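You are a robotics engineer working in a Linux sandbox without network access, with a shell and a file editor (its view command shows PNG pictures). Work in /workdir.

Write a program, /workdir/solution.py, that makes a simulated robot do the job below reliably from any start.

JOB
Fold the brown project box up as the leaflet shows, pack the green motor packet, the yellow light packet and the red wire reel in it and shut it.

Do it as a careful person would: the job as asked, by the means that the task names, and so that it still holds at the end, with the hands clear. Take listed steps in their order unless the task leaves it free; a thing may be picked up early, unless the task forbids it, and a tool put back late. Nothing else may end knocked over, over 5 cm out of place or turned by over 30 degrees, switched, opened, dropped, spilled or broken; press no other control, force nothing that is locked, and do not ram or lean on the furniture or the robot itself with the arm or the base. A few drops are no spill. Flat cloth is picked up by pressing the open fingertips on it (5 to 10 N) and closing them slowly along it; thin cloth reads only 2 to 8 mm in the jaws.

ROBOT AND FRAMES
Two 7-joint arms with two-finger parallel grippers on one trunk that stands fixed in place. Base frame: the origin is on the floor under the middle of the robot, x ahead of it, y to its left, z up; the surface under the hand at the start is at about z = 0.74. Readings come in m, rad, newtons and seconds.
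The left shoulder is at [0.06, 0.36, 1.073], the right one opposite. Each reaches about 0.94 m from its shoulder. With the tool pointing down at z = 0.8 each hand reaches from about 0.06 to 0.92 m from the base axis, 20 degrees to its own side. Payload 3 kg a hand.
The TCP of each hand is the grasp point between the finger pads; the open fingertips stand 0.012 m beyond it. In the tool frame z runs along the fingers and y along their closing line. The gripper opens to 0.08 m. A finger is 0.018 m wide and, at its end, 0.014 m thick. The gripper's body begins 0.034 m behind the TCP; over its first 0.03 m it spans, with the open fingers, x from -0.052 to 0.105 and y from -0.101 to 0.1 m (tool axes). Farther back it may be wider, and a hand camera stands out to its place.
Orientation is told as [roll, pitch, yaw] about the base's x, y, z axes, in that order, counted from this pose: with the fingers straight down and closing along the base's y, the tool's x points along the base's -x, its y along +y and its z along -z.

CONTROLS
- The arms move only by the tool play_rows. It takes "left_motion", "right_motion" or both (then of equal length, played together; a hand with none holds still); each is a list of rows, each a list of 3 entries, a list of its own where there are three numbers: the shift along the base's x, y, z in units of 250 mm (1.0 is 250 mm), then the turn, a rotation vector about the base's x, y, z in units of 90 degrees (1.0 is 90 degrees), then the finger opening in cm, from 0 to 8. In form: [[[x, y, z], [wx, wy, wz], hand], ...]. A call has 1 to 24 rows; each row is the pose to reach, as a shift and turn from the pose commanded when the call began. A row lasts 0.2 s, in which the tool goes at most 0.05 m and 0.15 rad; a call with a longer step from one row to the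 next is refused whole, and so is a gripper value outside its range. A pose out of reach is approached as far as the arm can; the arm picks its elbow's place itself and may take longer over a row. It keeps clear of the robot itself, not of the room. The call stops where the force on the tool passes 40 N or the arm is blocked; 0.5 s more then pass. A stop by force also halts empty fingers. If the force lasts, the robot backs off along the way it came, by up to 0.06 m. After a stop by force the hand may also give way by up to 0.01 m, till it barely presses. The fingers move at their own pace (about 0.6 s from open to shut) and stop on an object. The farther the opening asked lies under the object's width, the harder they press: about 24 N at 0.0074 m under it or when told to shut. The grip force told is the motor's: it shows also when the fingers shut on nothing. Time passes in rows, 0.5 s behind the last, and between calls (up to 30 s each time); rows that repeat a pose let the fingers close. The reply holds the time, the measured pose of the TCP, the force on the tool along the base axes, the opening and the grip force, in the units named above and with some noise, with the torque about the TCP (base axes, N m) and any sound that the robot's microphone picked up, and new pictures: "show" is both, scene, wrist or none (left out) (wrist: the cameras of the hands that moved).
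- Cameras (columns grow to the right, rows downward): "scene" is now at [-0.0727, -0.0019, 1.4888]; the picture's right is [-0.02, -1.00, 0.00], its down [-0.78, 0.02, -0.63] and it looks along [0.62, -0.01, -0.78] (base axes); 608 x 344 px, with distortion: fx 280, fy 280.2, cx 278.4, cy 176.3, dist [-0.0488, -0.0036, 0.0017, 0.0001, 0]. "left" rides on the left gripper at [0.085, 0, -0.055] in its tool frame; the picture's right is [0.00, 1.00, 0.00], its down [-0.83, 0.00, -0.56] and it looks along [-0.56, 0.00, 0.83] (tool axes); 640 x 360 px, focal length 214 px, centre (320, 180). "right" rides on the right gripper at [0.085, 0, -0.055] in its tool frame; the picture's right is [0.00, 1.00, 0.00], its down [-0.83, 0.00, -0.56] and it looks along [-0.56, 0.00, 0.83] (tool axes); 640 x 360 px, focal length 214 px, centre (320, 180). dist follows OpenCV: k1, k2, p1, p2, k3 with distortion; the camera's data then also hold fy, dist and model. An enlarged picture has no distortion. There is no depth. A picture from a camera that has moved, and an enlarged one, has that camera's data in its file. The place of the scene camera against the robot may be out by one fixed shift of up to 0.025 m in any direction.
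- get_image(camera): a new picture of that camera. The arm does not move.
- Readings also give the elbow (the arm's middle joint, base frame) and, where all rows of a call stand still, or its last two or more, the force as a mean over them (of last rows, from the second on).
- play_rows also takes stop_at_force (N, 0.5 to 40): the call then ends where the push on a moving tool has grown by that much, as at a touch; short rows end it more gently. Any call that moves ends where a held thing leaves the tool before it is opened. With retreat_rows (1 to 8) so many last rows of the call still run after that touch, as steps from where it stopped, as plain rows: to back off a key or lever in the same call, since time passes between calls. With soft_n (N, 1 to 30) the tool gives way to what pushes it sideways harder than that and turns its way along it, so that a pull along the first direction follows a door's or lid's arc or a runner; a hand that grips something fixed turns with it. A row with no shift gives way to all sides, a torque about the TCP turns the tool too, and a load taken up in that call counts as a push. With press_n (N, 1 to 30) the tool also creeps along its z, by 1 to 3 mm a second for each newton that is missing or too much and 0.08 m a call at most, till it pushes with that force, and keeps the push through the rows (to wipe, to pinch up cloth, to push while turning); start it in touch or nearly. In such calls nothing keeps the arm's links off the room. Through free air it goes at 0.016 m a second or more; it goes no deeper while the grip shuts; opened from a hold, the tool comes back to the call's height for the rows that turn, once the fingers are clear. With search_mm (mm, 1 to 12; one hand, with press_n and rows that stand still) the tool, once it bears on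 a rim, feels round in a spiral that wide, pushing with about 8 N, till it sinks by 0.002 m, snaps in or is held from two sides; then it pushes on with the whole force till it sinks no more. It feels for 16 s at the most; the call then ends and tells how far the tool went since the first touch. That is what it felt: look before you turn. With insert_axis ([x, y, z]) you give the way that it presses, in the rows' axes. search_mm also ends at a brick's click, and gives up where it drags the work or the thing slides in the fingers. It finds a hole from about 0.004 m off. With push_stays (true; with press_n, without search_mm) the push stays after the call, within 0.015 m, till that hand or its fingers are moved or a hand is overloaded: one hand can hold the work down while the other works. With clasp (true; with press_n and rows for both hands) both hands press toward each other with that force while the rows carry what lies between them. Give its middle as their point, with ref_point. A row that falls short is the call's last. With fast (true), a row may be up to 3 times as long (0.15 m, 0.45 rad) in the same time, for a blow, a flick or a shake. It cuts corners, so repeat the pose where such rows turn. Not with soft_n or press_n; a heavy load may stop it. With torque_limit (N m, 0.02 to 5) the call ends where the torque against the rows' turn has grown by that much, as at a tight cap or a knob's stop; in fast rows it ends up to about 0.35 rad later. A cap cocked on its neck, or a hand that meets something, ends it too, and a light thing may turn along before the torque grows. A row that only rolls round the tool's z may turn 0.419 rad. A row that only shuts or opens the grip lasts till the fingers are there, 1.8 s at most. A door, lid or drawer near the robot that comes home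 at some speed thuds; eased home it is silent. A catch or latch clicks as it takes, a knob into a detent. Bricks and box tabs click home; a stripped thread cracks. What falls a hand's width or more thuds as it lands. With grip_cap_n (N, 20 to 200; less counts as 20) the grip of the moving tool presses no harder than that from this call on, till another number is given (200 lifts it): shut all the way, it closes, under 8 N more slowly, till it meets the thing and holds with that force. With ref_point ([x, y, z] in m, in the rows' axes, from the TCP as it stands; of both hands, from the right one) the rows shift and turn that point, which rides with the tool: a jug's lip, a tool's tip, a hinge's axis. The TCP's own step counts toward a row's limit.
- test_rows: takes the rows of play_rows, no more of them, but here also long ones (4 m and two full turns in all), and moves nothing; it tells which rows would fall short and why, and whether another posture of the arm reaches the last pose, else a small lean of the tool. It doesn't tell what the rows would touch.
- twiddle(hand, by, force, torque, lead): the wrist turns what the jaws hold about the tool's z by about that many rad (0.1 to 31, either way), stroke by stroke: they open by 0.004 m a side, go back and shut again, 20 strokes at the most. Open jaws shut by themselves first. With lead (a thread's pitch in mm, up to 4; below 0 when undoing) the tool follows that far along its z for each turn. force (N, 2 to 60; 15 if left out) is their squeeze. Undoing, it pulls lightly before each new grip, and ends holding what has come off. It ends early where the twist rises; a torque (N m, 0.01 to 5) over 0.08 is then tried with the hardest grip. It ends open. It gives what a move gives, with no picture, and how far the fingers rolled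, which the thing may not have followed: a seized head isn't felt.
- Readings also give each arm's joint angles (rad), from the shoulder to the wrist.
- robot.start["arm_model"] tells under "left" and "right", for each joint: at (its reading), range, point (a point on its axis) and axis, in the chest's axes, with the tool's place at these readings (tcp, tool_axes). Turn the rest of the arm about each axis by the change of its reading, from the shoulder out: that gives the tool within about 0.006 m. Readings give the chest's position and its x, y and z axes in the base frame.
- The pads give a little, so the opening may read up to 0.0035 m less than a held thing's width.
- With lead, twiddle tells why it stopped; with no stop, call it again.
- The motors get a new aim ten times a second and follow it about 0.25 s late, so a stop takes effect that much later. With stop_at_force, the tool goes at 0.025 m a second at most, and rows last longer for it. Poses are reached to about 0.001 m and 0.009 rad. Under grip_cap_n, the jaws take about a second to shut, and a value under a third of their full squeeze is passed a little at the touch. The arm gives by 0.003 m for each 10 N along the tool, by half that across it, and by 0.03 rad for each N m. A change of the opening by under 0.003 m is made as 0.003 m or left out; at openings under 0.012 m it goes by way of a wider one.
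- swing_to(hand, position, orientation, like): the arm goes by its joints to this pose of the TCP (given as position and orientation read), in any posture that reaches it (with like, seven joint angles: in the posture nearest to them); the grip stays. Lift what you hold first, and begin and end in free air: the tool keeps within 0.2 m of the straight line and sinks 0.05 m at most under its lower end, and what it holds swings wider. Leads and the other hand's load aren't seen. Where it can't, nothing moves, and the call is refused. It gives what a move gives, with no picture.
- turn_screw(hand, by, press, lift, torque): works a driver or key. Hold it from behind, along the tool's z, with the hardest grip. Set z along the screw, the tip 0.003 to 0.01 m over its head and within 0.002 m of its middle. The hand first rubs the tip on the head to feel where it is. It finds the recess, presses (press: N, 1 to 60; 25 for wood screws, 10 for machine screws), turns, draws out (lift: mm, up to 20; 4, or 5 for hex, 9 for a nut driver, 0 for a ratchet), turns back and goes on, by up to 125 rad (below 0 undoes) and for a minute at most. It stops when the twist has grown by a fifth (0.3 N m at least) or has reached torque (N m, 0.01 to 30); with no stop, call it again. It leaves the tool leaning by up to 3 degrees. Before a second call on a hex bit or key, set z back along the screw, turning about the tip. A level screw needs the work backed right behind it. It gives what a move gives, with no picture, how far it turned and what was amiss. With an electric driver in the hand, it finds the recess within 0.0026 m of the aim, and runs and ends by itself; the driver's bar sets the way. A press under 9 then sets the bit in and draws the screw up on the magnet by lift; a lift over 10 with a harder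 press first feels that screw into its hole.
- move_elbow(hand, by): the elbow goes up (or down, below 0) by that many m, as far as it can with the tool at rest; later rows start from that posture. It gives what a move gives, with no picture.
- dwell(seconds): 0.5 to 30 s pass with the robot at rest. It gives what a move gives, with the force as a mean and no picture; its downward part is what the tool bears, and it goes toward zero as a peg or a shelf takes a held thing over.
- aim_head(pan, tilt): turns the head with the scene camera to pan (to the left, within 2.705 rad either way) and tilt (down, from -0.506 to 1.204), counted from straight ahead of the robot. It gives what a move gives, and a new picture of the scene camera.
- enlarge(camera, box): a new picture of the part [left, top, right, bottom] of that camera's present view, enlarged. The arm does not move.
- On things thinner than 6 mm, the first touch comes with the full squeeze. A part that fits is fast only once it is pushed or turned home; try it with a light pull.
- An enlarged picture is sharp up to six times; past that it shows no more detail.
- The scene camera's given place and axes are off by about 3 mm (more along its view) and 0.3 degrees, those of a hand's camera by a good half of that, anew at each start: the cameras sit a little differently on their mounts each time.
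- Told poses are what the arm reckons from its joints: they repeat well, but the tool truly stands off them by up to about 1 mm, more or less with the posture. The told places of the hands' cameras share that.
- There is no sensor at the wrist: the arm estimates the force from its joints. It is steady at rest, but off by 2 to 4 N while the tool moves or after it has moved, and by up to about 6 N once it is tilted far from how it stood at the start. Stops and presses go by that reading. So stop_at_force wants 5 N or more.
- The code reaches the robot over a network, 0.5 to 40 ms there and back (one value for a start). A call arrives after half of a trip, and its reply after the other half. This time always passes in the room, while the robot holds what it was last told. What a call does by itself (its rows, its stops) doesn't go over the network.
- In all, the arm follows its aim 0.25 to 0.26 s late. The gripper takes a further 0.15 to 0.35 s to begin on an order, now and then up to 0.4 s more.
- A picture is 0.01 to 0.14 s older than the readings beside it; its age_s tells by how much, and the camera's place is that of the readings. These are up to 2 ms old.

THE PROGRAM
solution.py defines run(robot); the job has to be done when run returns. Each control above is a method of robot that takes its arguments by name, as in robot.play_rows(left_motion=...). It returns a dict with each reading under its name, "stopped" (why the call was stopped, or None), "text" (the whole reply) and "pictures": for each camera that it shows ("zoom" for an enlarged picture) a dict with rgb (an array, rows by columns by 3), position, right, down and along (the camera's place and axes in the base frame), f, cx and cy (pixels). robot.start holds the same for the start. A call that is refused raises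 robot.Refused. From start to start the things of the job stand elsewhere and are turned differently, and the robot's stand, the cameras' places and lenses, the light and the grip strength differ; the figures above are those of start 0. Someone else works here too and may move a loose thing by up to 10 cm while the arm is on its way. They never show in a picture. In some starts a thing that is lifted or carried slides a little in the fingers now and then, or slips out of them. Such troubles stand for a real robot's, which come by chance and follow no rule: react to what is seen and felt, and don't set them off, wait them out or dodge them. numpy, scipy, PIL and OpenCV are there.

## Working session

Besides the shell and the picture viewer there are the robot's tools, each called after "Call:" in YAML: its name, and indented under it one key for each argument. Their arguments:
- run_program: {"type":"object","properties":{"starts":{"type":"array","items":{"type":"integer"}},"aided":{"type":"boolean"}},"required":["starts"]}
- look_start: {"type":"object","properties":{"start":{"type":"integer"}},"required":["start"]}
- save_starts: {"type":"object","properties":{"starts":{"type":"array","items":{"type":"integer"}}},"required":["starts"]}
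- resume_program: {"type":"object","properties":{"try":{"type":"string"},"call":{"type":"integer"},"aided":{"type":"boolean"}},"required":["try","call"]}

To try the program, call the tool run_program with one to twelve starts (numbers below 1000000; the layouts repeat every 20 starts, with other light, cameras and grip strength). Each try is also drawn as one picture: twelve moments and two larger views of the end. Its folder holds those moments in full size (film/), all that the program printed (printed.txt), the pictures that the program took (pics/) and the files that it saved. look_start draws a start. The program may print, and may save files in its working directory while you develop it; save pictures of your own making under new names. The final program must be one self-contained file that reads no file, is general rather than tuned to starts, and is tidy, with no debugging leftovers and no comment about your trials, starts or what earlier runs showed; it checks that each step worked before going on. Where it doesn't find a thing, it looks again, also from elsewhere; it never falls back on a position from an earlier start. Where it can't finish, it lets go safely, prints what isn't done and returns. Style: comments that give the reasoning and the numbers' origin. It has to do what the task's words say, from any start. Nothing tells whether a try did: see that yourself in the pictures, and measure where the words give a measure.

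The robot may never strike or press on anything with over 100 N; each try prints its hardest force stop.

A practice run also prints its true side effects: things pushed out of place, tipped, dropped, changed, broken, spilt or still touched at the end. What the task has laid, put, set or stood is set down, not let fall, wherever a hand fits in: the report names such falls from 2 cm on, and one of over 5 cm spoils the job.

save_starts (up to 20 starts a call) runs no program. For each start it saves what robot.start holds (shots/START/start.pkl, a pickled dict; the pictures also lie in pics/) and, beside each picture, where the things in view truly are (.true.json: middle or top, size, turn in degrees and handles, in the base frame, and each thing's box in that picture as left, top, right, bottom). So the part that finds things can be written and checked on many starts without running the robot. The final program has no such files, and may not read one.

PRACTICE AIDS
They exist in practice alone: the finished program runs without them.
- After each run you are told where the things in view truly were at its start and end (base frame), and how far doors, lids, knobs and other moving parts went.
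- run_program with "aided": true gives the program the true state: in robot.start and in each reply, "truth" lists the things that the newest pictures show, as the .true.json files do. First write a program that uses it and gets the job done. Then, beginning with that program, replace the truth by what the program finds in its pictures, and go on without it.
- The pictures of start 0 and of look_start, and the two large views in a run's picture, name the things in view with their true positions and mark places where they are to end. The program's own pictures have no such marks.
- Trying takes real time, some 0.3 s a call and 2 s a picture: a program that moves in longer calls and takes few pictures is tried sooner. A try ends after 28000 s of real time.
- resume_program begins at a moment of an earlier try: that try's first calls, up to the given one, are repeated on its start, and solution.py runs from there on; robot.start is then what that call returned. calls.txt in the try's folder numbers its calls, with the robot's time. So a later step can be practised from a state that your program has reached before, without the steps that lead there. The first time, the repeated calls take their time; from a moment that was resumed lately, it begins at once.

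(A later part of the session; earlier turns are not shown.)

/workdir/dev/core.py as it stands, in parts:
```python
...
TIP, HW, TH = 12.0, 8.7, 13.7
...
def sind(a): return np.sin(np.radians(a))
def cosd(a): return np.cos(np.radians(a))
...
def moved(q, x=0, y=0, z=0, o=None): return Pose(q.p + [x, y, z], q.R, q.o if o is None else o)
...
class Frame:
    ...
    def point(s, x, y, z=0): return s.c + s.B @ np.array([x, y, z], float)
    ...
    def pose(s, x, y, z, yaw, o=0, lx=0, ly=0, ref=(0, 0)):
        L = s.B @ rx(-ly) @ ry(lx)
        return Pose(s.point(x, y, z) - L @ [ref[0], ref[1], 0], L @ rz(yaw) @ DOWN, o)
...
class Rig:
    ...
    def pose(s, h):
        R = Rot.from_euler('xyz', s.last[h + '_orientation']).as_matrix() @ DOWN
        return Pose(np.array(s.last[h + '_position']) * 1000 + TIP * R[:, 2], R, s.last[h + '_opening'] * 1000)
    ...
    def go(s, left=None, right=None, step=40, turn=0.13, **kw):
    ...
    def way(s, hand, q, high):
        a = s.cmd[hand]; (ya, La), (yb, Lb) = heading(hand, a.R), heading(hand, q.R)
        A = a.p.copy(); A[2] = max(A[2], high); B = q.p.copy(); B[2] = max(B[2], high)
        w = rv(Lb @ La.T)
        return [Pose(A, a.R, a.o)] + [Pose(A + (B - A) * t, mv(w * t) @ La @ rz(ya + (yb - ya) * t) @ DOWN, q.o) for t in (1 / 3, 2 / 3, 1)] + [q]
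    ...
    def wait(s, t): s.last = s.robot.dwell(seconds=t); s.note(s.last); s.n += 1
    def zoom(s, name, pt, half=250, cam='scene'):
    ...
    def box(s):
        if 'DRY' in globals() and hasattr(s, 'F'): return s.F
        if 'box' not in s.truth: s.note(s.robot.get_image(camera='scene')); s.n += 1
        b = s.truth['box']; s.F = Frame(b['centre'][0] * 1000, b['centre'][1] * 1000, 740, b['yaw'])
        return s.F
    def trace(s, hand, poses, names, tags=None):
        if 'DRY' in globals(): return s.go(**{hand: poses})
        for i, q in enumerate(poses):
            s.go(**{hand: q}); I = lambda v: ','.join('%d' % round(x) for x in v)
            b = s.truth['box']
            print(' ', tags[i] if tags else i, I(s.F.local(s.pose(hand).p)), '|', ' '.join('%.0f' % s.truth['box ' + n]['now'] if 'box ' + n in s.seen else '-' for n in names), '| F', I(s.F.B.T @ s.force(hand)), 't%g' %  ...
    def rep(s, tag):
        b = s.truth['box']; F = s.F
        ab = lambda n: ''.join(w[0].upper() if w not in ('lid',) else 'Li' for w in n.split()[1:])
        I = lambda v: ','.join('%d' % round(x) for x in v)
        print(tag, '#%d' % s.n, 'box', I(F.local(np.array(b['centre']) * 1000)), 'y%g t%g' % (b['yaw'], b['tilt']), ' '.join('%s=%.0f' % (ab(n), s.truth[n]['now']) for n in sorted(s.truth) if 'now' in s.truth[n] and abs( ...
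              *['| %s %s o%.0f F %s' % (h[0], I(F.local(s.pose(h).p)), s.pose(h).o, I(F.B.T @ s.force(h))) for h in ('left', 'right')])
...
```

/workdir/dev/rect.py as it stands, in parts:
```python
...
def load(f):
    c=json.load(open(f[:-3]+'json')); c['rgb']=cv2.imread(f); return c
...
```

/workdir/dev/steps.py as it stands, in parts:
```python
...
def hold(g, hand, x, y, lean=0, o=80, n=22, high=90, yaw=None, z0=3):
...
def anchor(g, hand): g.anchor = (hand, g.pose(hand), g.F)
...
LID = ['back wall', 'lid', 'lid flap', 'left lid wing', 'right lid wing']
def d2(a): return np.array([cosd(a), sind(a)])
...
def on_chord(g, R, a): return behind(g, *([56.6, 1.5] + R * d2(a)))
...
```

Call:
resume_program:
  try: "055_start0"
  call: 150
  aided: true

```text
start 0: the program ran to its end; ended at 417 s after 32 calls; force stops 0; side effects: none; picture: runs/056_start0/film.png
truly, at the start (base frame, m): brown project box middle [0.541, 0.001, 0.741], turned -74.0 degrees; green motor packet middle [0.624, 0.235, 0.75], turned -130.0 degrees; brown project box inside top [0.542, 0.002, 0.743], turned -74.0 degrees; yellow light packet middle [0.434, 0.17, 0.749], turned 28.0 degrees; red wire reel middle [0.583, -0.242, 0.75], turned 102.0 degrees; brown project box right back ear middle [0.646, -0.083, 0.741], turned to 0.0 degrees (shut 90.0, open 0.0); brown project box right side middle [0.571, -0.105, 0.741], turned to 0.0 degrees (shut 90.0, open 0.0); deck spacer middle [0.586, 0.52, 0.766], turned 90.0 degrees; brass thumb nut middle [0.526, 0.52, 0.754], turned 90.0 degrees; brown project box right lid wing middle [0.716, -0.052, 0.741], turned to 0.0 degrees (shut 90.0, open 0.0); brown project box left back ear middle [0.585, 0.129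, 0.741], turned to 0.0 degrees (shut 90.0, open 0.0); brown project box right front ear middle [0.494, -0.127, 0.741], turned to -0.0 degrees (shut 90.0, open 0.0); rover battery middle [0.466, 0.527, 0.755], turned -90.0 degrees; brown project box left lid wing middle [0.661, 0.14, 0.741], turned to 0.0 degrees (shut 90.0, open 0.0); brown project box left side middle [0.51, 0.108, 0.741], turned to 0.0 degrees (shut 90.0, open 0.0); deck spacer middle [0.586, 0.57, 0.766], turned 90.0 degrees
truly, at the end (base frame, m): brown project box middle [0.528, -0.104, 0.741], turned 0.0 degrees; green motor packet middle [0.644, 0.264, 0.75], turned -180.0 degrees; brown project box inside top [0.528, -0.103, 0.743], turned 0.0 degrees; yellow light packet middle [0.433, 0.274, 0.749], turned 0.0 degrees; red wire reel middle [0.584, -0.258, 0.75], turned 102.0 degrees; brown project box wall top middle [0.527, -0.158, 0.784], turned to 90.7 degrees (shut 90.0, open 0.0); brown project box front wall middle [0.527, -0.161, 0.763], turned to 89.3 degrees (shut 90.0, open 0.0); brown project box inner wall middle [0.527, -0.154, 0.763], turned to 88.3 degrees (shut 90.0, open 0.0); brown project box right side middle [0.617, -0.105, 0.763], turned to 90.1 degrees (shut 90.0, open 0.0); brown project box left side middle [0.439, -0.104, 0.763], turned to 90.1 degrees (shut 90.0, open 0.0); brown project box lid flap middle [0.528, -0.058, 0.885], turned to 47.4 degrees (shut 90.0, open 0.0); brown project box lid middle [0.528, -0.032, 0.826], turned to 50.2 degrees (shut 90.0, open 0.0); brown project box right lid wing middle [0.611, -0.048, 0.825], turned to 96.6 degrees (shut 90.0, open 0.0); brown project box right back ear middle [0.593, -0.051, 0.763], turned to 88.9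 degrees (shut 90.0, open 0.0); brown project box left back ear middle [0.463, -0.05, 0.763], turned to 89.0 degrees (shut 90.0, open 0.0); brown project box left lid wing middle [0.444, -0.047, 0.825], turned to 93.3 degrees (shut 90.0, open 0.0)
truly, parts that move: brown project box right back ear turns from 90 (shut) to 0 (open) degrees: 0 at the start, 0 to 90.1 on the way, 88.9 at the end; brown project box right side turns from 90 (shut) to 0 (open) degrees: 0 at the start, 0 to 90.3 on the way, 90.1 at the end; brown project box right lid wing turns from 90 (shut) to 0 (open) degrees: 0 at the start, 0 to 96.7 on the way, 96.6 at the end; brown project box left back ear turns from 90 (shut) to 0 (open) degrees: 0 at the start, 0 to 90.1 on the way, 89 at the end; brown project box right front ear turns from 90 (shut) to 0 (open) degrees: -0 at the start, -0 to -0 on the way, -0 at the end; brown project box left lid wing turns from 90 (shut) to 0 (open) degrees: 0 at the start, 0 to 93.4 on the way, 93.3 at the end; brown project box left side turns from 90 (shut) to 0 (open) degrees: 0 at the start, 0 to 90.2 on the way, 90.1 at the end; brown project box back wall turns from 90 (shut) to 0 (open) degrees: -0.1 at the start, -0.2 to 90.6 on the way, 52.1 at the end
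resync
hold 18.7
held #3 box 0,0,2 y-1 t0 BW=46 LLiW=93 Li=11 LiF=54 RLiW=97 | l -1,173,103 o40 F -1,0,-3 | r 0,-48,52 o80 F -1,-2,22
110 #4 box 0,0,2 y-1 t1 BW=90 LLiW=93 Li=18 LiF=54 RLiW=97 | l 0,47,93 o40 F -1,4,-2 | r 1,-48,52 o80 F 0,0,22
  (52, 118) 1,42,87 | 91 25 54 93 97 | F 0,3,0 t1
  (48, 126) 1,38,82 | 91 34 54 93 97 | F -1,2,2 
  (44, 134) 0,34,75 | 91 42 54 93 97 | F -1,2,3 
  (40, 142) 1,33,68 | 91 50 54 93 97 | F 2,2,1 
  (38, 147) 1,32,64 | 91 55 54 93 97 | F 1,3,3 
free #11 box 0,0,1 y-1 t0 BW=91 LLiW=93 Li=55 LiF=54 RLiW=97 | l 1,32,64 o40 F 0,3,2 | r 1,-93,70 o80 F 1,1,0
tuck 147 55 #13 box 0,-2,1 y-1 t0 BW=90 LLiW=93 Li=55 LiF=61 RLiW=97 | l 0,33,62 o40 F -1,2,1 | r 0,-65,88 o60 F 1,0,2
tuck 147 68 #14 box 0,-2,1 y-1 t0 BW=90 LLiW=93 Li=55 LiF=72 RLiW=97 | l 1,33,62 o40 F 0,3,0 | r 0,-62,83 o60 F 1,-1,4
tuck 148 82 #15 box 0,-2,1 y-1 t0 BW=90 LLiW=93 Li=55 LiF=87 RLiW=97 | l 1,33,62 o40 F -1,4,0 | r 0,-57,76 o60 F 1,0,2
tuck 149 96 #16 box 0,-2,1 y-1 t0 BW=91 LLiW=93 Li=55 LiF=98 RLiW=97 | l 1,32,62 o40 F -2,4,2 | r 0,-53,73 o60 F 3,-2,2
tuck 152 107 #17 box 1,-2,1 y-1 t0 BW=91 LLiW=93 Li=58 LiF=107 RLiW=97 | l 1,31,61 o40 F -1,5,1 | r 0,-49,69 o60 F 1,-3,3
tuck 157 108 #18 box 1,-2,1 y-1 t0 BW=91 LLiW=93 Li=59 LiF=109 RLiW=97 | l 2,28,61 o40 F -2,7,2 | r 1,-51,61 o60 F 0,-1,2
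tuck 162 106 #19 box 1,-5,1 y-1 t0 BW=91 LLiW=93 Li=59 LiF=109 RLiW=97 | l 2,26,61 o40 F -2,6,4 | r 0,-52,55 o60 F -1,-1,1
tuck 166 103 #20 box 1,-6,1 y-1 t0 BW=91 LLiW=93 Li=61 LiF=108 RLiW=97 | l 2,24,60 o40 F -2,8,5 | r 0,-54,51 o60 F 1,-2,0
let #23 box 1,-7,1 y-1 t0 BW=91 LLiW=93 Li=65 LiF=60 RLiW=97 | l 2,23,59 o40 F 0,5,3 | r 2,-154,71 o60 F 0,1,0
  (54, 172, 20) 1,11,56 | 91 70 60 93 97 | F -2,5,2 
  (56, 176, 10) 2,8,52 | 90 79 60 93 97 | F 0,1,2 
  (58, 180, 0) 2,7,50 | 91 84 40 93 97 | F 0,6,5 
  (58, 183, 0) 2,7,49 | 91 84 36 93 97 | F -2,6,10 
off #29 box 0,-66,1 y0 t0 BW=52 LLiW=93 Li=50 LiF=47 RLiW=97 | l 1,7,124 o40 F -2,1,-1 | r 2,-154,71 o60 F 0,1,2
end #32 box 0,-66,1 y0 t0 BW=52 LLiW=93 Li=50 LiF=47 RLiW=97 | l -3,207,124 o40 F -2,0,-1 | r 2,-154,71 o60 F 1,1,2
```

```bash
cd /workdir/dev; cat > t3.py <<'E'
def top(g, r, th, lean=42, x=22):
    y, z = [56, 44.5] + r * d2(th) + 1.5 * d2(th - 90)
    return g.F.pose(x, y, z, -90, 50, ly=lean, ref=(0, HW * np.clip((th + lean - 180) / 6, -1, 1)))
def tuck(g, th, ph, r, lean=24, x=-20): return g.F.pose(x, *([56, 44.5] + 103.1 * d2(th) + r * d2(th + ph) + 1.5 * d2(th + ph - 90)), 90, 50, ly=-lean, ref=(0, HW))
def main(g):
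    hold(g, 'right', 0, -54, lean=-45, z0=46, high=60); g.box(); anchor(g, 'right'); g.rep('held')
    g.go(left=[on_chord(g, *a) for a in ((120, 50), (112, 70), (104, 85))] + [top(g, 65, 100, 30, 10), top(g, 68, 110, 33)]); g.rep('110')
    T = ((70, 118, 36), (70, 126, 38), (68, 134, 38), (62, 142, 38), (58, 148, 38))
    g.trace('left', [top(g, *t) for t in T], LID, T); g.wait(5)
    q = g.cmd['right']
    g.go(right=[moved(q, z=3), moved(q, z=6), moved(q, y=-3, z=9), moved(q, y=-20, z=12), moved(q, y=-45, z=25)]); g.rep('free')
    g.go(right=[moved(tuck(g, 147, 35, 30, 30), y=-20, z=3), tuck(g, 147, 35, 28)])
    for th, ph, r in ((147, 55, 28), (147, 68, 27), (148, 82, 26), (149, 96, 24), (152, 107, 22), (157, 108, 20), (162, 106, 18), (166, 103, 14), (170, 100, 8)):
        g.go(left=top(g, 58, th + 1.5, 38), right=tuck(g, th, ph, r)); g.rep('tuck %d %d' % (th, ph))
    g.zoom('a2', g.F.point(0, 0, 40), 150)
    g.go(right=[moved(g.cmd['right'], y=-y, z=z) for y, z in ((8, 1), (20, 3), (100, 20))]); g.rep('let')
    T = ((64, 174, 34), (70, 177, 30), (76, 180, 26), (76, 183, 26))
    g.trace('left', [top(g, *t) for t in T], LID, T)
    g.wait(10)
    g.go(left=[moved(g.cmd['left'], z=z) for z in (3, 10, 40, 80)]); g.rep('off'); g.wait(10)
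    g.go(left=moved(g.cmd['left'], y=200))
    g.zoom('a4', g.F.point(0, 0, 40), 150); g.rep('end')
E
BX=.529 BY=-.035 ./mk t3
```

```text
held 3; 110 4; free 7; tuck 147 55 9; tuck 147 68 10; tuck 148 82 11; [!11 gap 28 r0] tuck 149 96 12; [!12 gap 26 r0] tuck 152 107 13; [!13 gap 26 r0] tuck 157 108 14; [!14 gap 27 r0] tuck 162 106 15; [!15 gap 27 r0] tuck 166 103 16; [!16 gap 26 r0] tuck 170 100 17; let 19; off 22; end 25; 
time 28
```

Call:
resume_program:
  try: "055_start0"
  call: 150
  aided: true

```text
start 0: the program ran to its end; ended at 417 s after 33 calls; force stops 0; side effects: none; picture: runs/057_start0/film.png
truly, at the start (base frame, m): brown project box middle [0.541, 0.001, 0.741], turned -74.0 degrees; green motor packet middle [0.624, 0.235, 0.75], turned -130.0 degrees; brown project box inside top [0.542, 0.002, 0.743], turned -74.0 degrees; yellow light packet middle [0.434, 0.17, 0.749], turned 28.0 degrees; red wire reel middle [0.583, -0.242, 0.75], turned 102.0 degrees; brown project box right back ear middle [0.646, -0.083, 0.741], turned to 0.0 degrees (shut 90.0, open 0.0); brown project box right side middle [0.571, -0.105, 0.741], turned to 0.0 degrees (shut 90.0, open 0.0); deck spacer middle [0.586, 0.52, 0.766], turned 90.0 degrees; brass thumb nut middle [0.526, 0.52, 0.754], turned 90.0 degrees; brown project box right lid wing middle [0.716, -0.052, 0.741], turned to 0.0 degrees (shut 90.0, open 0.0); brown project box left back ear middle [0.585, 0.129, 0.741], turned to 0.0 degrees (shut 90.0, open 0.0); brown project box right front ear middle [0.494, -0.127, 0.741], turned to -0.0 degrees (shut 90.0, open 0.0); rover battery middle [0.466, 0.527, 0.755], turned -90.0 degrees; brown project box left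 lid wing middle [0.661, 0.14, 0.741], turned to 0.0 degrees (shut 90.0, open 0.0); brown project box left side middle [0.51, 0.108, 0.741], turned to 0.0 degrees (shut 90.0, open 0.0); deck spacer middle [0.586, 0.57, 0.766], turned 90.0 degrees
truly, at the end (base frame, m): brown project box middle [0.527, -0.12, 0.741], turned -1.0 degrees; green motor packet middle [0.644, 0.264, 0.75], turned -180.0 degrees; brown project box inside top [0.527, -0.118, 0.743], turned -1.0 degrees; yellow light packet middle [0.433, 0.274, 0.749], turned 0.0 degrees; red wire reel middle [0.584, -0.258, 0.75], turned 102.0 degrees; brown project box wall top middle [0.526, -0.174, 0.785], turned to 90.6 degrees (shut 90.0, open 0.0); brown project box front wall middle [0.526, -0.177, 0.763], turned to 89.3 degrees (shut 90.0, open 0.0); brown project box inner wall middle [0.526, -0.17, 0.763], turned to 88.5 degrees (shut 90.0, open 0.0); brown project box left side middle [0.438, -0.118, 0.763], turned to 90.1 degrees (shut 90.0, open 0.0); brown project box right side middle [0.616, -0.122, 0.763], turned to 90.1 degrees (shut 90.0, open 0.0); brown project box lid flap middle [0.528, -0.071, 0.89], turned to 18.6 degrees (shut 90.0, open 0.0); brown project box left lid wing middle [0.445, -0.063, 0.824], turned to 93.3 degrees (shut 90.0, open 0.0); brown project box lid middle [0.529, -0.05, 0.825], turned to 52.1 degrees (shut 90.0, open 0.0); brown project box left back ear middle [0.464, -0.065, 0.763], turned to 89.0 degrees (shut 90.0, open 0.0); brown project box back wall middle [0.529, -0.05, 0.759], turned to 52.0 degrees (shut 90.0, open 0.0); brown project box right back ear middle [0.593, -0.068, 0.763], turned to 88.6 degrees (shut 90.0, open 0.0)
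truly, parts that move: brown project box right back ear turns from 90 (shut) to 0 (open) degrees: 0 at the start, 0 to 90.5 on the way, 88.6 at the end; brown project box right side turns from 90 (shut) to 0 (open) degrees: 0 at the start, 0 to 90.2 on the way, 90.1 at the end; brown project box right lid wing turns from 90 (shut) to 0 (open) degrees: 0 at the start, 0 to 96.6 on the way, 96.6 at the end; brown project box left back ear turns from 90 (shut) to 0 (open) degrees: 0 at the start, 0 to 90.5 on the way, 89 at the end; brown project box right front ear turns from 90 (shut) to 0 (open) degrees: -0 at the start, -0 to -0 on the way, -0 at the end; brown project box left lid wing turns from 90 (shut) to 0 (open) degrees: 0 at the start, 0 to 93.3 on the way, 93.3 at the end; brown project box left side turns from 90 (shut) to 0 (open) degrees: 0 at the start, 0 to 90.1 on the way, 90.1 at the end; brown project box wall top turns from 90 (shut) to 0 (open) degrees: 90.6 at the start, 90.6 to 90.8 on the way, 90.6 at the end
resync
hold 18.8
held #3 box 0,0,2 y-1 t0 BW=46 LLiW=93 Li=11 LiF=54 RLiW=97 | l -1,173,103 o40 F -1,-1,-2 | r 0,-48,52 o80 F -1,-1,22
110 #4 box 0,0,3 y-1 t1 BW=91 LLiW=93 Li=18 LiF=54 RLiW=97 | l 23,42,104 o50 F -1,2,-1 | r 1,-48,52 o80 F -1,-1,22
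  (70, 118, 36) 23,32,102 | 91 26 54 93 97 | F -2,3,-2 t2
  (70, 126, 38) 23,24,98 | 91 33 54 93 97 | F 1,3,0 t2
  (68, 134, 38) 22,17,89 | 91 43 54 93 97 | F 1,2,0 t1
  (62, 142, 38) 22,9,84 | 91 52 54 93 97 | F 0,5,0 t2
  (58, 148, 38) 23,2,82 | 91 57 54 93 97 | F -2,7,2 t3
free #11 box 1,-4,1 y-2 t0 BW=91 LLiW=93 Li=55 LiF=53 RLiW=97 | l 23,1,82 o50 F 0,4,0 | r 1,-92,69 o80 F 0,2,-1
tuck 147 55 #13 box 1,-5,1 y-2 t0 BW=90 LLiW=93 Li=56 LiF=62 RLiW=97 | l 23,0,81 o50 F 1,1,-3 | r -20,-65,89 o50 F 2,1,1
tuck 147 68 #14 box 1,-3,1 y-1 t0 BW=90 LLiW=93 Li=57 LiF=69 RLiW=97 | l 23,0,82 o50 F 0,1,-2 | r -19,-62,84 o50 F 2,-1,3
tuck 148 82 #15 box 0,2,1 y-1 t0 BW=91 LLiW=93 Li=59 LiF=74 RLiW=97 | l 23,1,81 o50 F 0,1,-2 | r -20,-58,77 o50 F 3,-2,0
tuck 149 96 #16 box 1,2,1 y-1 t0 BW=90 LLiW=93 Li=60 LiF=88 RLiW=97 | l 23,1,80 o50 F 0,3,-2 | r -20,-53,73 o50 F -1,-3,2
tuck 152 107 #17 box 1,5,1 y-1 t0 BW=91 LLiW=93 Li=64 LiF=92 RLiW=97 | l 23,-1,78 o50 F 0,4,-1 | r -20,-50,68 o50 F 0,-3,1
tuck 157 108 #18 box 1,7,1 y-1 t0 BW=90 LLiW=93 Li=69 LiF=84 RLiW=97 | l 23,-3,73 o50 F -1,4,0 | r -20,-51,62 o50 F 1,-3,0
tuck 162 106 #19 box 1,7,1 y-1 t0 BW=90 LLiW=93 Li=72 LiF=77 RLiW=97 | l 23,-4,70 o50 F -2,7,5 | r -20,-53,58 o50 F 1,-3,7
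tuck 166 103 #20 box 1,8,1 y-1 t0 BW=91 LLiW=93 Li=77 LiF=67 RLiW=97 | l 23,-6,66 o50 F -2,3,2 | r -20,-55,52 o50 F 1,-2,0
tuck 170 100 #21 box 1,8,1 y-1 t0 BW=91 LLiW=93 Li=82 LiF=50 RLiW=97 | l 23,-8,60 o50 F 0,1,1 | r -20,-55,52 o50 F 0,0,0
let #24 box 1,8,1 y-1 t0 BW=91 LLiW=93 Li=82 LiF=49 RLiW=97 | l 23,-8,60 o50 F -1,2,1 | r -18,-155,72 o50 F 1,0,1
  (64, 174, 34) 23,-14,58 | 91 83 42 93 97 | F 0,5,2 
  (70, 177, 30) 23,-21,56 | 90 85 31 93 97 | F 0,2,1 
  (76, 180, 26) 24,-28,54 | 91 86 23 93 97 | F -1,3,8 
  (76, 183, 26) 24,-28,52 | 90 88 5 93 97 | F -1,3,13 
off #30 box -1,-82,1 y-1 t0 BW=56 LLiW=93 Li=55 LiF=19 RLiW=97 | l 23,-27,126 o50 F -2,0,-3 | r -18,-155,71 o50 F 1,2,1
end #33 box -1,-82,1 y-1 t0 BW=52 LLiW=93 Li=52 LiF=19 RLiW=97 | l 19,172,126 o50 F 1,2,-2 | r -18,-154,72 o50 F 1,1,2
```

```bash
cd /workdir/dev; cat > t3.py <<'E'
def span(g, r, th, roll=35, o=62, x=-22):
    y, z = [56, 44.5] + r * d2(th) + 1.5 * d2(th - 90)
    return g.F.pose(x, y, z, 0, o, ly=roll, ref=(0, -o / 2 - TH * np.clip((180 - th - roll) / 4, 0, 1)))
def clamp(g, th, roll=35, o=62): return span(g, (59 - o * cosd(roll) - 56 - 1.5 * sind(th)) / cosd(th), th, roll, o)
def tuck(g, th, ph, r, lean=20, x=30): return g.F.pose(x, *([56, 44.5] + 103.1 * d2(th) + r * d2(th + ph) + 1.5 * d2(th + ph - 90)), 90, 80, ly=-lean, ref=(0, HW))
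def main(g):
    hold(g, 'right', 0, -54, lean=-45, z0=46, high=60); g.box(); anchor(g, 'right'); g.rep('held')
    P = lambda y, z: g.F.pose(-22, y, z, 0, 62, ly=35, ref=(0, -31 - TH))
    g.go(left=[moved(g.cmd['left'], y=60)] + g.way('left', P(170, 100), 0) + [P(130, 108), P(100, 122), P(75, 128), span(g, 82, 100), span(g, 76, 110)]); g.rep('110')
    T = ((70, 118), (66, 126), (63, 134), (62, 141))
    g.trace('left', [span(g, *t) for t in T] + [clamp(g, 147)], LID); g.wait(5)
    q = g.cmd['right']
    g.go(right=[moved(q, z=3), moved(q, z=6), moved(q, y=-3, z=9), moved(q, y=-20, z=12), moved(q, y=-45, z=25)]); g.rep('free')
    g.go(right=[moved(tuck(g, 147, 35, 30, 30), y=-20, z=3), tuck(g, 147, 35, 28)])
    for th, ph, r in ((147, 55, 28), (147, 68, 27), (148, 82, 26), (149, 96, 25), (152, 108, 24), (157, 110, 23), (162, 109, 22), (166, 105, 16), (169, 103, 11)):
        g.go(left=clamp(g, th + 2), right=tuck(g, th, ph, r)); g.rep('tuck %d %d' % (th, ph))
    g.zoom('a2', g.F.point(0, 0, 40), 150)
    g.go(right=[moved(g.cmd['right'], y=-y, z=z) for y, z in ((8, 1), (20, 3), (100, 20))]); g.rep('let')
    T = ((174, 30, 68), (177, 25, 74), (180, 20, 80), (183, 20, 80))
    g.trace('left', [clamp(g, *t) for t in T], LID, T)
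    g.wait(10)
    g.go(left=[moved(g.cmd['left'], y=z / 5, z=z) for z in (3, 10, 40, 80)]); g.rep('off'); g.wait(10)
    g.go(left=moved(g.cmd['left'], y=200))
    g.zoom('a4', g.F.point(0, 0, 40), 150); g.rep('end')
E
BX=.529 BY=-.035 ./mk t3
```

```text
held 3; 110 4; free 7; [!7 gap 27 r4] [!8 gap 24 r0] tuck 147 55 9; [!9 gap 21 r0] tuck 147 68 10; [!10 gap 20 r0] tuck 148 82 11; [!11 gap 19 r0] tuck 149 96 12; [!12 gap 19 r0] tuck 152 108 13; [!13 gap 19 r0] tuck 157 110 14; [!14 gap 19 r0] tuck 162 109 15; [!15 gap 20 r0] tuck 166 105 16; [!16 gap 20 r0] tuck 169 103 17; [!18 gap 23 r0] let 19; off 22; end 25; 
time 28
```

```bash
cd /workdir/dev; sed -i 's/lean=20, x=30/lean=25, x=36/; s/roll=35, o=62, x=-22/roll=37, o=62, x=-22/; s/def clamp(g, th, roll=35/def clamp(g, th, roll=37/' t3.py; BX=.529 BY=-.035 ./mk t3
```

```text
held 3; 110 4; free 7; tuck 147 55 9; tuck 147 68 10; [!10 gap 29 r0] tuck 148 82 11; [!11 gap 27 r0] tuck 149 96 12; [!12 gap 27 r0] tuck 152 108 13; [!13 gap 27 r0] tuck 157 110 14; [!14 gap 29 r0] tuck 162 109 15; [!15 gap 29 r0] tuck 166 105 16; [!16 gap 29 r0] tuck 169 103 17; let 19; off 22; end 25; 
time 28
```

Call:
resume_program:
  try: "055_start0"
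  call: 150
  aided: true

```text
start 0: the program ran to its end; ended at 398 s after 29 calls; force stops 0; side effects: hk box lid is still touched; picture: runs/058_start0/film.png
truly, at the start (base frame, m): brown project box middle [0.541, 0.001, 0.741], turned -74.0 degrees; green motor packet middle [0.624, 0.235, 0.75], turned -130.0 degrees; brown project box inside top [0.542, 0.002, 0.743], turned -74.0 degrees; yellow light packet middle [0.434, 0.17, 0.749], turned 28.0 degrees; red wire reel middle [0.583, -0.242, 0.75], turned 102.0 degrees; brown project box right back ear middle [0.646, -0.083, 0.741], turned to 0.0 degrees (shut 90.0, open 0.0); brown project box right side middle [0.571, -0.105, 0.741], turned to 0.0 degrees (shut 90.0, open 0.0); deck spacer middle [0.586, 0.52, 0.766], turned 90.0 degrees; brass thumb nut middle [0.526, 0.52, 0.754], turned 90.0 degrees; brown project box right lid wing middle [0.716, -0.052, 0.741], turned to 0.0 degrees (shut 90.0, open 0.0); brown project box left back ear middle [0.585, 0.129, 0.741], turned to 0.0 degrees (shut 90.0, open 0.0); brown project box right front ear middle [0.494, -0.127, 0.741], turned to -0.0 degrees (shut 90.0, open 0.0); rover battery middle [0.466, 0.527, 0.755], turned -90.0 degrees; brown project box left lid wing middle [0.661, 0.14, 0.741], turned to 0.0 degrees (shut 90.0, open 0.0); brown project box left side middle [0.51, 0.108, 0.741], turned to 0.0 degrees (shut 90.0, open 0.0); deck spacer middle [0.586, 0.57, 0.766], turned 90.0 degrees
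truly, at the end (base frame, m): brown project box middle [0.533, -0.061, 0.741], turned 0.0 degrees; green motor packet middle [0.644, 0.264, 0.75], turned -180.0 degrees; yellow light packet middle [0.433, 0.274, 0.749], turned 0.0 degrees; red wire reel middle [0.584, -0.258, 0.75], turned 102.0 degrees; brown project box back wall middle [0.533, -0.004, 0.763], turned to 90.6 degrees (shut 90.0, open 0.0); brown project box lid middle [0.533, -0.054, 0.801], turned to 70.5 degrees (shut 90.0, open 0.0); brown project box left lid wing middle [0.449, -0.061, 0.787], turned to 93.3 degrees (shut 90.0, open 0.0); brown project box left side middle [0.444, -0.061, 0.763], turned to 90.1 degrees (shut 90.0, open 0.0); brown project box wall top middle [0.533, -0.114, 0.784], turned to 91.5 degrees (shut 90.0, open 0.0); brown project box lid flap middle [0.533, -0.106, 0.801], turned to 96.0 degrees (shut 90.0, open 0.0); brown project box front wall middle [0.533, -0.118, 0.763], turned to 89.2 degrees (shut 90.0, open 0.0); brown project box inner wall middle [0.533, -0.111, 0.763], turned to 87.5 degrees (shut 90.0, open 0.0); brown project box right lid wing middle [0.616, -0.061, 0.787], turned to 96.6 degrees (shut 90.0, open 0.0); brown project box right side middle [0.622, -0.061, 0.763], turned to 90.2 degrees (shut 90.0, open 0.0); box leaflet middle [0.955, 0.047, 0.873], turned -87.0 degrees
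truly, parts that move: brown project box right back ear turns from 90 (shut) to 0 (open) degrees: 0 at the start, 0 to 90.1 on the way, 90.1 at the end; brown project box right side turns from 90 (shut) to 0 (open) degrees: 0 at the start, 0 to 90.2 on the way, 90.2 at the end; brown project box right lid wing turns from 90 (shut) to 0 (open) degrees: 0 at the start, 0 to 96.6 on the way, 96.6 at the end; brown project box left back ear turns from 90 (shut) to 0 (open) degrees: 0 at the start, 0 to 90.1 on the way, 90.1 at the end; brown project box right front ear turns from 90 (shut) to 0 (open) degrees: -0 at the start, -0 to -0 on the way, -0 at the end; brown project box left lid wing turns from 90 (shut) to 0 (open) degrees: 0 at the start, 0 to 93.3 on the way, 93.3 at the end; brown project box left side turns from 90 (shut) to 0 (open) degrees: 0 at the start, 0 to 90.1 on the way, 90.1 at the end; brown project box wall top turns from 90 (shut) to 0 (open) degrees: 90.6 at the start, 90.6 to 91.5 on the way, 91.5 at the end
resync
hold 18.7
held #3 box 0,0,2 y-1 t0 BW=46 LLiW=93 Li=11 LiF=54 RLiW=97 | l -1,173,103 o40 F -1,0,-3 | r 0,-48,52 o80 F -1,-2,22
110 #5 box 0,0,2 y-1 t1 BW=90 LLiW=93 Li=19 LiF=54 RLiW=97 | l -21,67,90 o62 F -1,3,-1 | r 1,-48,52 o80 F -1,0,24
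  0 -21,61,80 | 91 27 54 93 97 | F -1,1,-1 
  1 -21,54,73 | 91 34 54 93 97 | F -2,2,2 
  2 -21,50,65 | 91 42 54 93 97 | F -2,3,1 
  3 -21,40,63 | 91 49 54 93 97 | F -1,3,0 t3
  4 -22,35,59 | 91 56 54 93 97 | F -1,4,0 t2
free #12 box 0,-4,1 y-1 t0 BW=91 LLiW=93 Li=53 LiF=54 RLiW=97 | l -22,35,58 o62 F -2,1,-1 | r 1,-93,70 o80 F 0,0,1
tuck 147 55 #14 box 0,-5,1 y-1 t0 BW=90 LLiW=93 Li=55 LiF=63 RLiW=97 | l -21,35,56 o62 F -1,2,-2 | r 36,-65,88 o80 F 1,-1,2
tuck 147 68 #15 box 0,-5,1 y-1 t0 BW=90 LLiW=93 Li=56 LiF=74 RLiW=97 | l -21,35,56 o62 F -2,3,-2 | r 36,-62,83 o80 F 1,-2,3
tuck 148 82 #16 box 0,-4,1 y-1 t0 BW=90 LLiW=93 Li=57 LiF=87 RLiW=97 | l -22,35,55 o62 F -2,3,-1 | r 36,-58,77 o80 F 1,-2,2
tuck 149 96 #17 box 0,-3,1 y-1 t0 BW=88 LLiW=93 Li=60 LiF=95 RLiW=97 | l -21,35,54 o62 F -2,5,0 | r 36,-54,73 o80 F 3,-3,2
tuck 152 108 #18 box 1,3,1 y0 t0 BW=90 LLiW=93 Li=64 LiF=94 RLiW=97 | l -21,36,51 o62 F -1,4,-1 | r 36,-51,67 o80 F 1,-4,3
tuck 157 110 #19 box 1,3,1 y0 t0 BW=90 LLiW=93 Li=68 LiF=97 RLiW=97 | l -21,36,47 o62 F 0,4,2 | r 36,-51,59 o80 F 0,-3,1
tuck 162 109 #20 box 1,3,1 y-1 t0 BW=90 LLiW=93 Li=70 LiF=96 RLiW=97 | l -20,36,44 o63 F 0,6,6 | r 37,-53,51 o80 F 1,-5,4
tuck 166 105 #21 box 1,3,1 y-1 t0 BW=91 LLiW=93 Li=70 LiF=96 RLiW=97 | l -20,36,43 o64 F -2,7,13 | r 36,-53,51 o80 F 2,0,3
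tuck 169 103 #22 box 1,3,1 y-1 t0 BW=91 LLiW=93 Li=70 LiF=96 RLiW=97 | l -20,36,43 o64 F -3,8,17 | r 36,-54,51 o80 F 2,1,2
let #25 box 1,3,1 y-1 t0 BW=91 LLiW=93 Li=70 LiF=96 RLiW=97 | l -20,35,43 o64 F -2,8,17 | r 38,-155,70 o80 F 0,0,1
  (174, 30, 68) -19,30,44 | 90 71 96 93 97 | F -3,5,18 
  (177, 25, 74) -18,26,45 | 90 70 96 93 97 | F -3,6,23 
SHORT left 15 ['time_s: 398.4', 'left_position: [0.5123, -0.0118, 0.7979]'] [0.202, 0.593, 0.466, 2.203, 0.401, 0.19, 0.166]
quit #29 box 4,-23,1 y0 t0 BW=91 LLiW=93 Li=70 LiF=96 RLiW=97 | l -17,21,47 o80 F -2,7,27 | r 38,-153,70 o80 F 1,1,0
```

```bash
cd /workdir/dev; python3 - <<'E'
s=open('t3.py').read()
s=s.replace("(59 - o * cosd(roll)","(56.5 - o * cosd(roll)")
a=s.index("    for th, ph, r in ((147, 55"); b=s.index("    g.zoom('a2'")
s=s[:a]+'''    C = lambda y, z: g.F.pose(36, y, z, 90, 80, ly=-25, ref=(0, HW))
    for th, y, z in ((148, -57, 90), (148, -53, 86), (149, -48, 80), (150, -43, 76), (152, -39.5, 72), (157, -39, 63), (162, -39.5, 56), (166, -41, 55), (169, -44, 55)):
        g.go(left=clamp(g, th + 1), right=C(y, z)); g.rep('tuck %d' % th)
'''+s[b:]
open('t3.py','w').write(s)
E
BX=.529 BY=-.035 ./mk t3
```

```text
held 3; 110 4; free 7; tuck 148 9; [!9 gap 30 r0] tuck 148 10; [!10 gap 28 r0] tuck 149 11; [!11 gap 27 r0] tuck 150 12; [!12 gap 26 r0] tuck 152 13; [!13 gap 26 r0] tuck 157 14; [!14 gap 26 r0] tuck 162 15; [!15 gap 26 r0] tuck 166 16; [!16 gap 27 r0] tuck 169 17; let 19; off 22; end 25; 
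time 28
```

Call:
resume_program:
  try: "055_start0"
  call: 150
  aided: true

```text
start 0: the program ran to its end; ended at 425 s after 34 calls; force stops 0; side effects: none; picture: runs/059_start0/film.png
truly, at the start (base frame, m): brown project box middle [0.541, 0.001, 0.741], turned -74.0 degrees; green motor packet middle [0.624, 0.235, 0.75], turned -130.0 degrees; brown project box inside top [0.542, 0.002, 0.743], turned -74.0 degrees; yellow light packet middle [0.434, 0.17, 0.749], turned 28.0 degrees; red wire reel middle [0.583, -0.242, 0.75], turned 102.0 degrees; brown project box right back ear middle [0.646, -0.083, 0.741], turned to 0.0 degrees (shut 90.0, open 0.0); brown project box right side middle [0.571, -0.105, 0.741], turned to 0.0 degrees (shut 90.0, open 0.0); deck spacer middle [0.586, 0.52, 0.766], turned 90.0 degrees; brass thumb nut middle [0.526, 0.52, 0.754], turned 90.0 degrees; brown project box right lid wing middle [0.716, -0.052, 0.741], turned to 0.0 degrees (shut 90.0, open 0.0); brown project box left back ear middle [0.585, 0.129, 0.741], turned to 0.0 degrees (shut 90.0, open 0.0); brown project box right front ear middle [0.494, -0.127, 0.741], turned to -0.0 degrees (shut 90.0, open 0.0); rover battery middle [0.466, 0.527, 0.755], turned -90.0 degrees; brown project box left lid wing middle [0.661, 0.14, 0.741], turned to 0.0 degrees (shut 90.0, open 0.0); brown project box left side middle [0.51, 0.108, 0.741], turned to 0.0 degrees (shut 90.0, open 0.0); deck spacer middle [0.586, 0.57, 0.766], turned 90.0 degrees
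truly, at the end (base frame, m): brown project box middle [0.528, -0.057, 0.741], turned 0.0 degrees; green motor packet middle [0.644, 0.264, 0.75], turned -180.0 degrees; brown project box inside top [0.528, -0.055, 0.743], turned 0.0 degrees; yellow light packet middle [0.433, 0.274, 0.749], turned 0.0 degrees; red wire reel middle [0.584, -0.258, 0.75], turned 102.0 degrees; brown project box wall top middle [0.529, -0.11, 0.784], turned to 90.8 degrees (shut 90.0, open 0.0); brown project box front wall middle [0.529, -0.114, 0.763], turned to 89.3 degrees (shut 90.0, open 0.0); brown project box inner wall middle [0.528, -0.107, 0.763], turned to 88.3 degrees (shut 90.0, open 0.0); brown project box lid flap middle [0.528, -0.102, 0.761], turned to 83.3 degrees (shut 90.0, open 0.0); brown project box lid middle [0.528, -0.05, 0.781], turned to 96.1 degrees (shut 90.0, open 0.0); brown project box right side middle [0.617, -0.056, 0.763], turned to 90.1 degrees (shut 90.0, open 0.0); brown project box right lid wing middle [0.611, -0.051, 0.766], turned to 95.9 degrees (shut 90.0, open 0.0); brown project box left lid wing middle [0.445, -0.052, 0.766], turned to 92.9 degrees (shut 90.0, open 0.0); brown project box left side middle [0.439, -0.057, 0.763], turned to 90.1 degrees (shut 90.0, open 0.0); brown project box back wall middle [0.528, 0.001, 0.763], turned to 87.3 degrees (shut 90.0, open 0.0); brown project box left back ear middle [0.463, -0.004, 0.763], turned to 89.4 degrees (shut 90.0, open 0.0)
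truly, parts that move: brown project box right back ear turns from 90 (shut) to 0 (open) degrees: 0 at the start, 0 to 90.1 on the way, 89.4 at the end; brown project box right side turns from 90 (shut) to 0 (open) degrees: 0 at the start, 0 to 90.2 on the way, 90.1 at the end; brown project box right lid wing turns from 90 (shut) to 0 (open) degrees: 0 at the start, 0 to 96.6 on the way, 95.9 at the end; brown project box left back ear turns from 90 (shut) to 0 (open) degrees: 0 at the start, 0 to 90.1 on the way, 89.4 at the end; brown project box right front ear turns from 90 (shut) to 0 (open) degrees: -0 at the start, -0 to -0 on the way, -0 at the end; brown project box left lid wing turns from 90 (shut) to 0 (open) degrees: 0 at the start, 0 to 93.3 on the way, 92.9 at the end; brown project box left side turns from 90 (shut) to 0 (open) degrees: 0 at the start, 0 to 90.1 on the way, 90.1 at the end; brown project box wall top turns from 90 (shut) to 0 (open) degrees: 90.6 at the start, 90.6 to 90.9 on the way, 90.8 at the end
resync
hold 18.8
held #3 box 0,0,2 y-1 t0 BW=46 LLiW=93 Li=11 LiF=54 RLiW=97 | l -1,173,103 o40 F -1,-1,-2 | r 0,-48,52 o80 F -1,-1,22
110 #5 box 0,0,2 y-1 t0 BW=90 LLiW=93 Li=19 LiF=54 RLiW=97 | l -21,68,89 o62 F -1,1,-2 | r 1,-47,52 o80 F -2,0,24
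  0 -22,61,80 | 91 27 54 93 97 | F -2,3,0 
  1 -22,55,73 | 91 34 54 93 97 | F -2,3,1 
  2 -22,51,65 | 91 42 54 93 97 | F -2,1,2 
  3 -21,41,62 | 91 49 54 93 97 | F -2,3,-1 t3
  4 -21,34,60 | 91 56 54 93 97 | F -1,3,0 t2
free #12 box 1,-3,1 y-1 t0 BW=91 LLiW=93 Li=54 LiF=54 RLiW=97 | l -21,33,60 o62 F -1,1,0 | r 0,-93,70 o80 F 1,1,1
tuck 148 #14 box 1,-5,1 y-1 t0 BW=90 LLiW=93 Li=55 LiF=67 RLiW=97 | l -21,33,57 o62 F -1,3,0 | r 36,-65,87 o80 F 2,0,2
tuck 148 #15 box 1,-5,1 y-1 t0 BW=90 LLiW=93 Li=55 LiF=79 RLiW=97 | l -21,34,58 o62 F -1,3,1 | r 36,-61,83 o80 F 1,-2,1
tuck 149 #16 box 1,-4,1 y-1 t0 BW=90 LLiW=93 Li=57 LiF=90 RLiW=97 | l -21,33,56 o62 F 0,2,0 | r 36,-57,77 o80 F 1,-1,1
tuck 150 #17 box 1,-2,1 y-1 t0 BW=89 LLiW=93 Li=59 LiF=98 RLiW=97 | l -21,34,56 o62 F -1,6,0 | r 36,-52,73 o80 F 0,-4,2
tuck 152 #18 box 1,1,1 y0 t0 BW=90 LLiW=93 Li=62 LiF=101 RLiW=97 | l -20,34,54 o62 F 0,5,0 | r 37,-49,69 o80 F 1,-4,4
tuck 157 #19 box 1,1,1 y0 t0 BW=89 LLiW=93 Li=67 LiF=107 RLiW=97 | l -21,34,49 o63 F -2,6,3 | r 37,-48,60 o80 F 1,-3,2
tuck 162 #20 box 1,1,1 y0 t0 BW=89 LLiW=93 Li=72 LiF=107 RLiW=97 | l -20,34,45 o63 F -1,6,2 | r 36,-48,52 o80 F 0,-4,2
tuck 166 #21 box 1,1,1 y0 t0 BW=87 LLiW=93 Li=79 LiF=99 RLiW=97 | l -20,35,40 o63 F 0,8,1 | r 36,-50,52 o80 F 1,-4,2
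tuck 169 #22 box 1,0,1 y0 t0 BW=86 LLiW=93 Li=82 LiF=92 RLiW=96 | l -21,34,38 o63 F 0,4,4 | r 36,-52,52 o80 F 0,0,1
let #25 box 0,-1,1 y0 t0 BW=86 LLiW=93 Li=83 LiF=92 RLiW=96 | l -21,33,37 o63 F 1,3,3 | r 38,-152,72 o80 F 0,2,1
  (174, 30, 68) -21,28,35 | 86 87 90 93 96 | F -2,2,-1 
  (177, 25, 74) -21,24,35 | 87 89 90 93 96 | F -1,2,-1 
  (180, 20, 80) -21,20,32 | 87 94 86 93 96 | F 0,2,-1 
  (183, 20, 80) -21,20,29 | 87 96 84 93 96 | F 0,2,-1 
off #31 box -1,-19,1 y0 t0 BW=87 LLiW=93 Li=96 LiF=83 RLiW=96 | l -22,36,108 o80 F -2,1,0 | r 38,-151,72 o80 F 1,1,0
end #34 box -1,-19,1 y0 t0 BW=87 LLiW=93 Li=96 LiF=83 RLiW=96 | l -25,236,109 o80 F 0,1,-4 | r 38,-151,72 o80 F 1,0,0
```

```bash
cd /workdir; cp dev/t3.py dev/shut59.py
python3 - <<'E'
from PIL import Image
import glob
W=Image.new('RGB',(4*456,5*258))
for n in range(20):
    import pickle
    s=pickle.load(open(f'shots/{n}/start.pkl','rb'))
    im=Image.fromarray(s['pictures']['scene']['rgb']).resize((456,258))
    W.paste(im,((n%4)*456,(n//4)*258))
W.save('pics/m.png')
import json
for n in range(20):
    s=pickle.load(open(f'shots/{n}/start.pkl','rb'))
    T={}
    for f in glob.glob(f'shots/{n}/pics/*.true.json'):
        for t in json.load(open(f))['things']: T[t['name']]=t
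    f=lambda k:('%4.0f %4.0f %4.0f'%(T[k]['centre'][0]*1e3,T[k]['centre'][1]*1e3,T[k]['yaw'])) if k in T else '      -       '
    c=s['pictures']['scene']
    print(n,'|',f('brown project box'),'|',f('box leaflet'),'|',f('green motor packet'),'|',f('yellow light packet'),'|',f('red wire reel'),'| f%.0f'%c['f'], [round(x,2) for x in s['head pan, tilt']])
print(s.keys()); print({k:v for k,v in c.items() if k!='rgb'})
E
```

```text
0 |  541    1  -74 |       -        |  624  235 -130 |  434  170   28 |  583 -242  102 | f280 [-0.02, 0.9]
1 |  623   42   93 |       -        |  709  279 -125 |  505  265   68 |  423 -247  168 | f288 [0.0, 0.85]
2 |  468  -52 -107 |  844 -166  -88 |  326  183  102 |  558  132 -146 |  569 -362   73 | f320 [-0.07, 0.96]
3 |  536  -39  -95 |       -        |  608  209  -26 |  445  165  -19 |  444 -286   11 | f289 [0.02, 0.9]
4 |  632   72 -119 |       -        |  736  318  122 |  544  291   -5 |  579 -118   26 | f319 [0.13, 0.81]
5 |  471   -4   55 |  815  159  -87 |  495  273  129 |  590  260  142 |  337 -161 -162 | f286 [0.26, 0.99]
6 |  409  -48  -77 |  839 -120 -104 |  380  144  142 |  569  176   58 |  586 -206   71 | f289 [0.08, 0.95]
7 |  420   14 -104 |       -        |  549  368 -177 |  502  241  142 |  340 -208  -74 | f288 [0.04, 0.96]
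8 |  605  -54   90 |       -        |  360   96   10 |  485  291 -142 |  480 -232   27 | f282 [0.12, 0.93]
9 |  623   -5   48 |  914  -88  -87 |  579  338 -173 |  697  212  -85 |  441 -156   62 | f339 [0.19, 0.89]
10 |  451  -45   61 |  784 -189 -100 |  404  215  106 |  536  212  -65 |  496 -288  -26 | f284 [-0.07, 0.96]
11 |  507   56  112 |       -        |  377  315 -119 |  497  263    3 |  389 -191  129 | f294 [0.09, 0.93]
12 |  451  110  -84 |  832  -59  -91 |  377  332   10 |  587  305 -114 |  460 -102  112 | f296 [0.21, 0.9]
13 |  618  -73 -113 |       -        |  517  216    1 |  687  155  -54 |  437 -214  -43 | f339 [0.05, 0.88]
14 |  587 -111  -59 |       -        |  581  103  152 |  777  112  101 |  563 -325 -111 | f325 [-0.15, 0.83]
15 |  458    9 -110 |       -        |  381  210  -85 |  577  191  176 |  366 -164 -106 | f278 [0.15, 0.95]
16 |  428  -52  -81 |       -        |  332  134  -93 |  480  144   69 |  433 -294  100 | f273 [-0.11, 1.0]
17 |  501   41  -57 |       -        |  377  265  -93 |  487  276 -150 |  534 -167  114 | f302 [0.17, 0.92]
18 |  492 -184  -65 |       -        |  589  127   34 |  428   66   24 |  591 -351   23 | f288 [-0.13, 0.91]
19 |  478   84  110 |  781   15 -104 |  380  276   41 |  567  345  -97 |  452 -148  160 | f337 [0.19, 0.91]
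dict_keys(['stopped', 'text', 'time_s', 'left_position', 'left_orientation', 'left_contact_force', 'left_ft_torque', 'left_opening', 'left_grip_force', 'left_joint angles', 'left_elbow', 'right_position', 'right_orientation', 'right_contact_force', 'right_ft_torque', 'right_opening', 'right_grip_force', 'right_joint angles', 'right_elbow', 'chest position', 'chest axes', 'head pan, tilt', 'pictures', 'arm_model'])
{'position': array([-0.0752,  0.017 ,  1.4877]), 'right': array([ 0.1895, -0.9819,  0.    ]), 'down': array([-0.7745, -0.1494, -0.6146]), 'along': array([ 0.6035,  0.1164, -0.7888]), 'f': 337.0, 'cx': 278.4, 'cy': 176.3, 'fy': 337.2, 'dist': array([-0.0488, -0.0036,  0.0017,  0.0001,  0.    ]), 'model': 'radial', 'age_s': 0.021}
```

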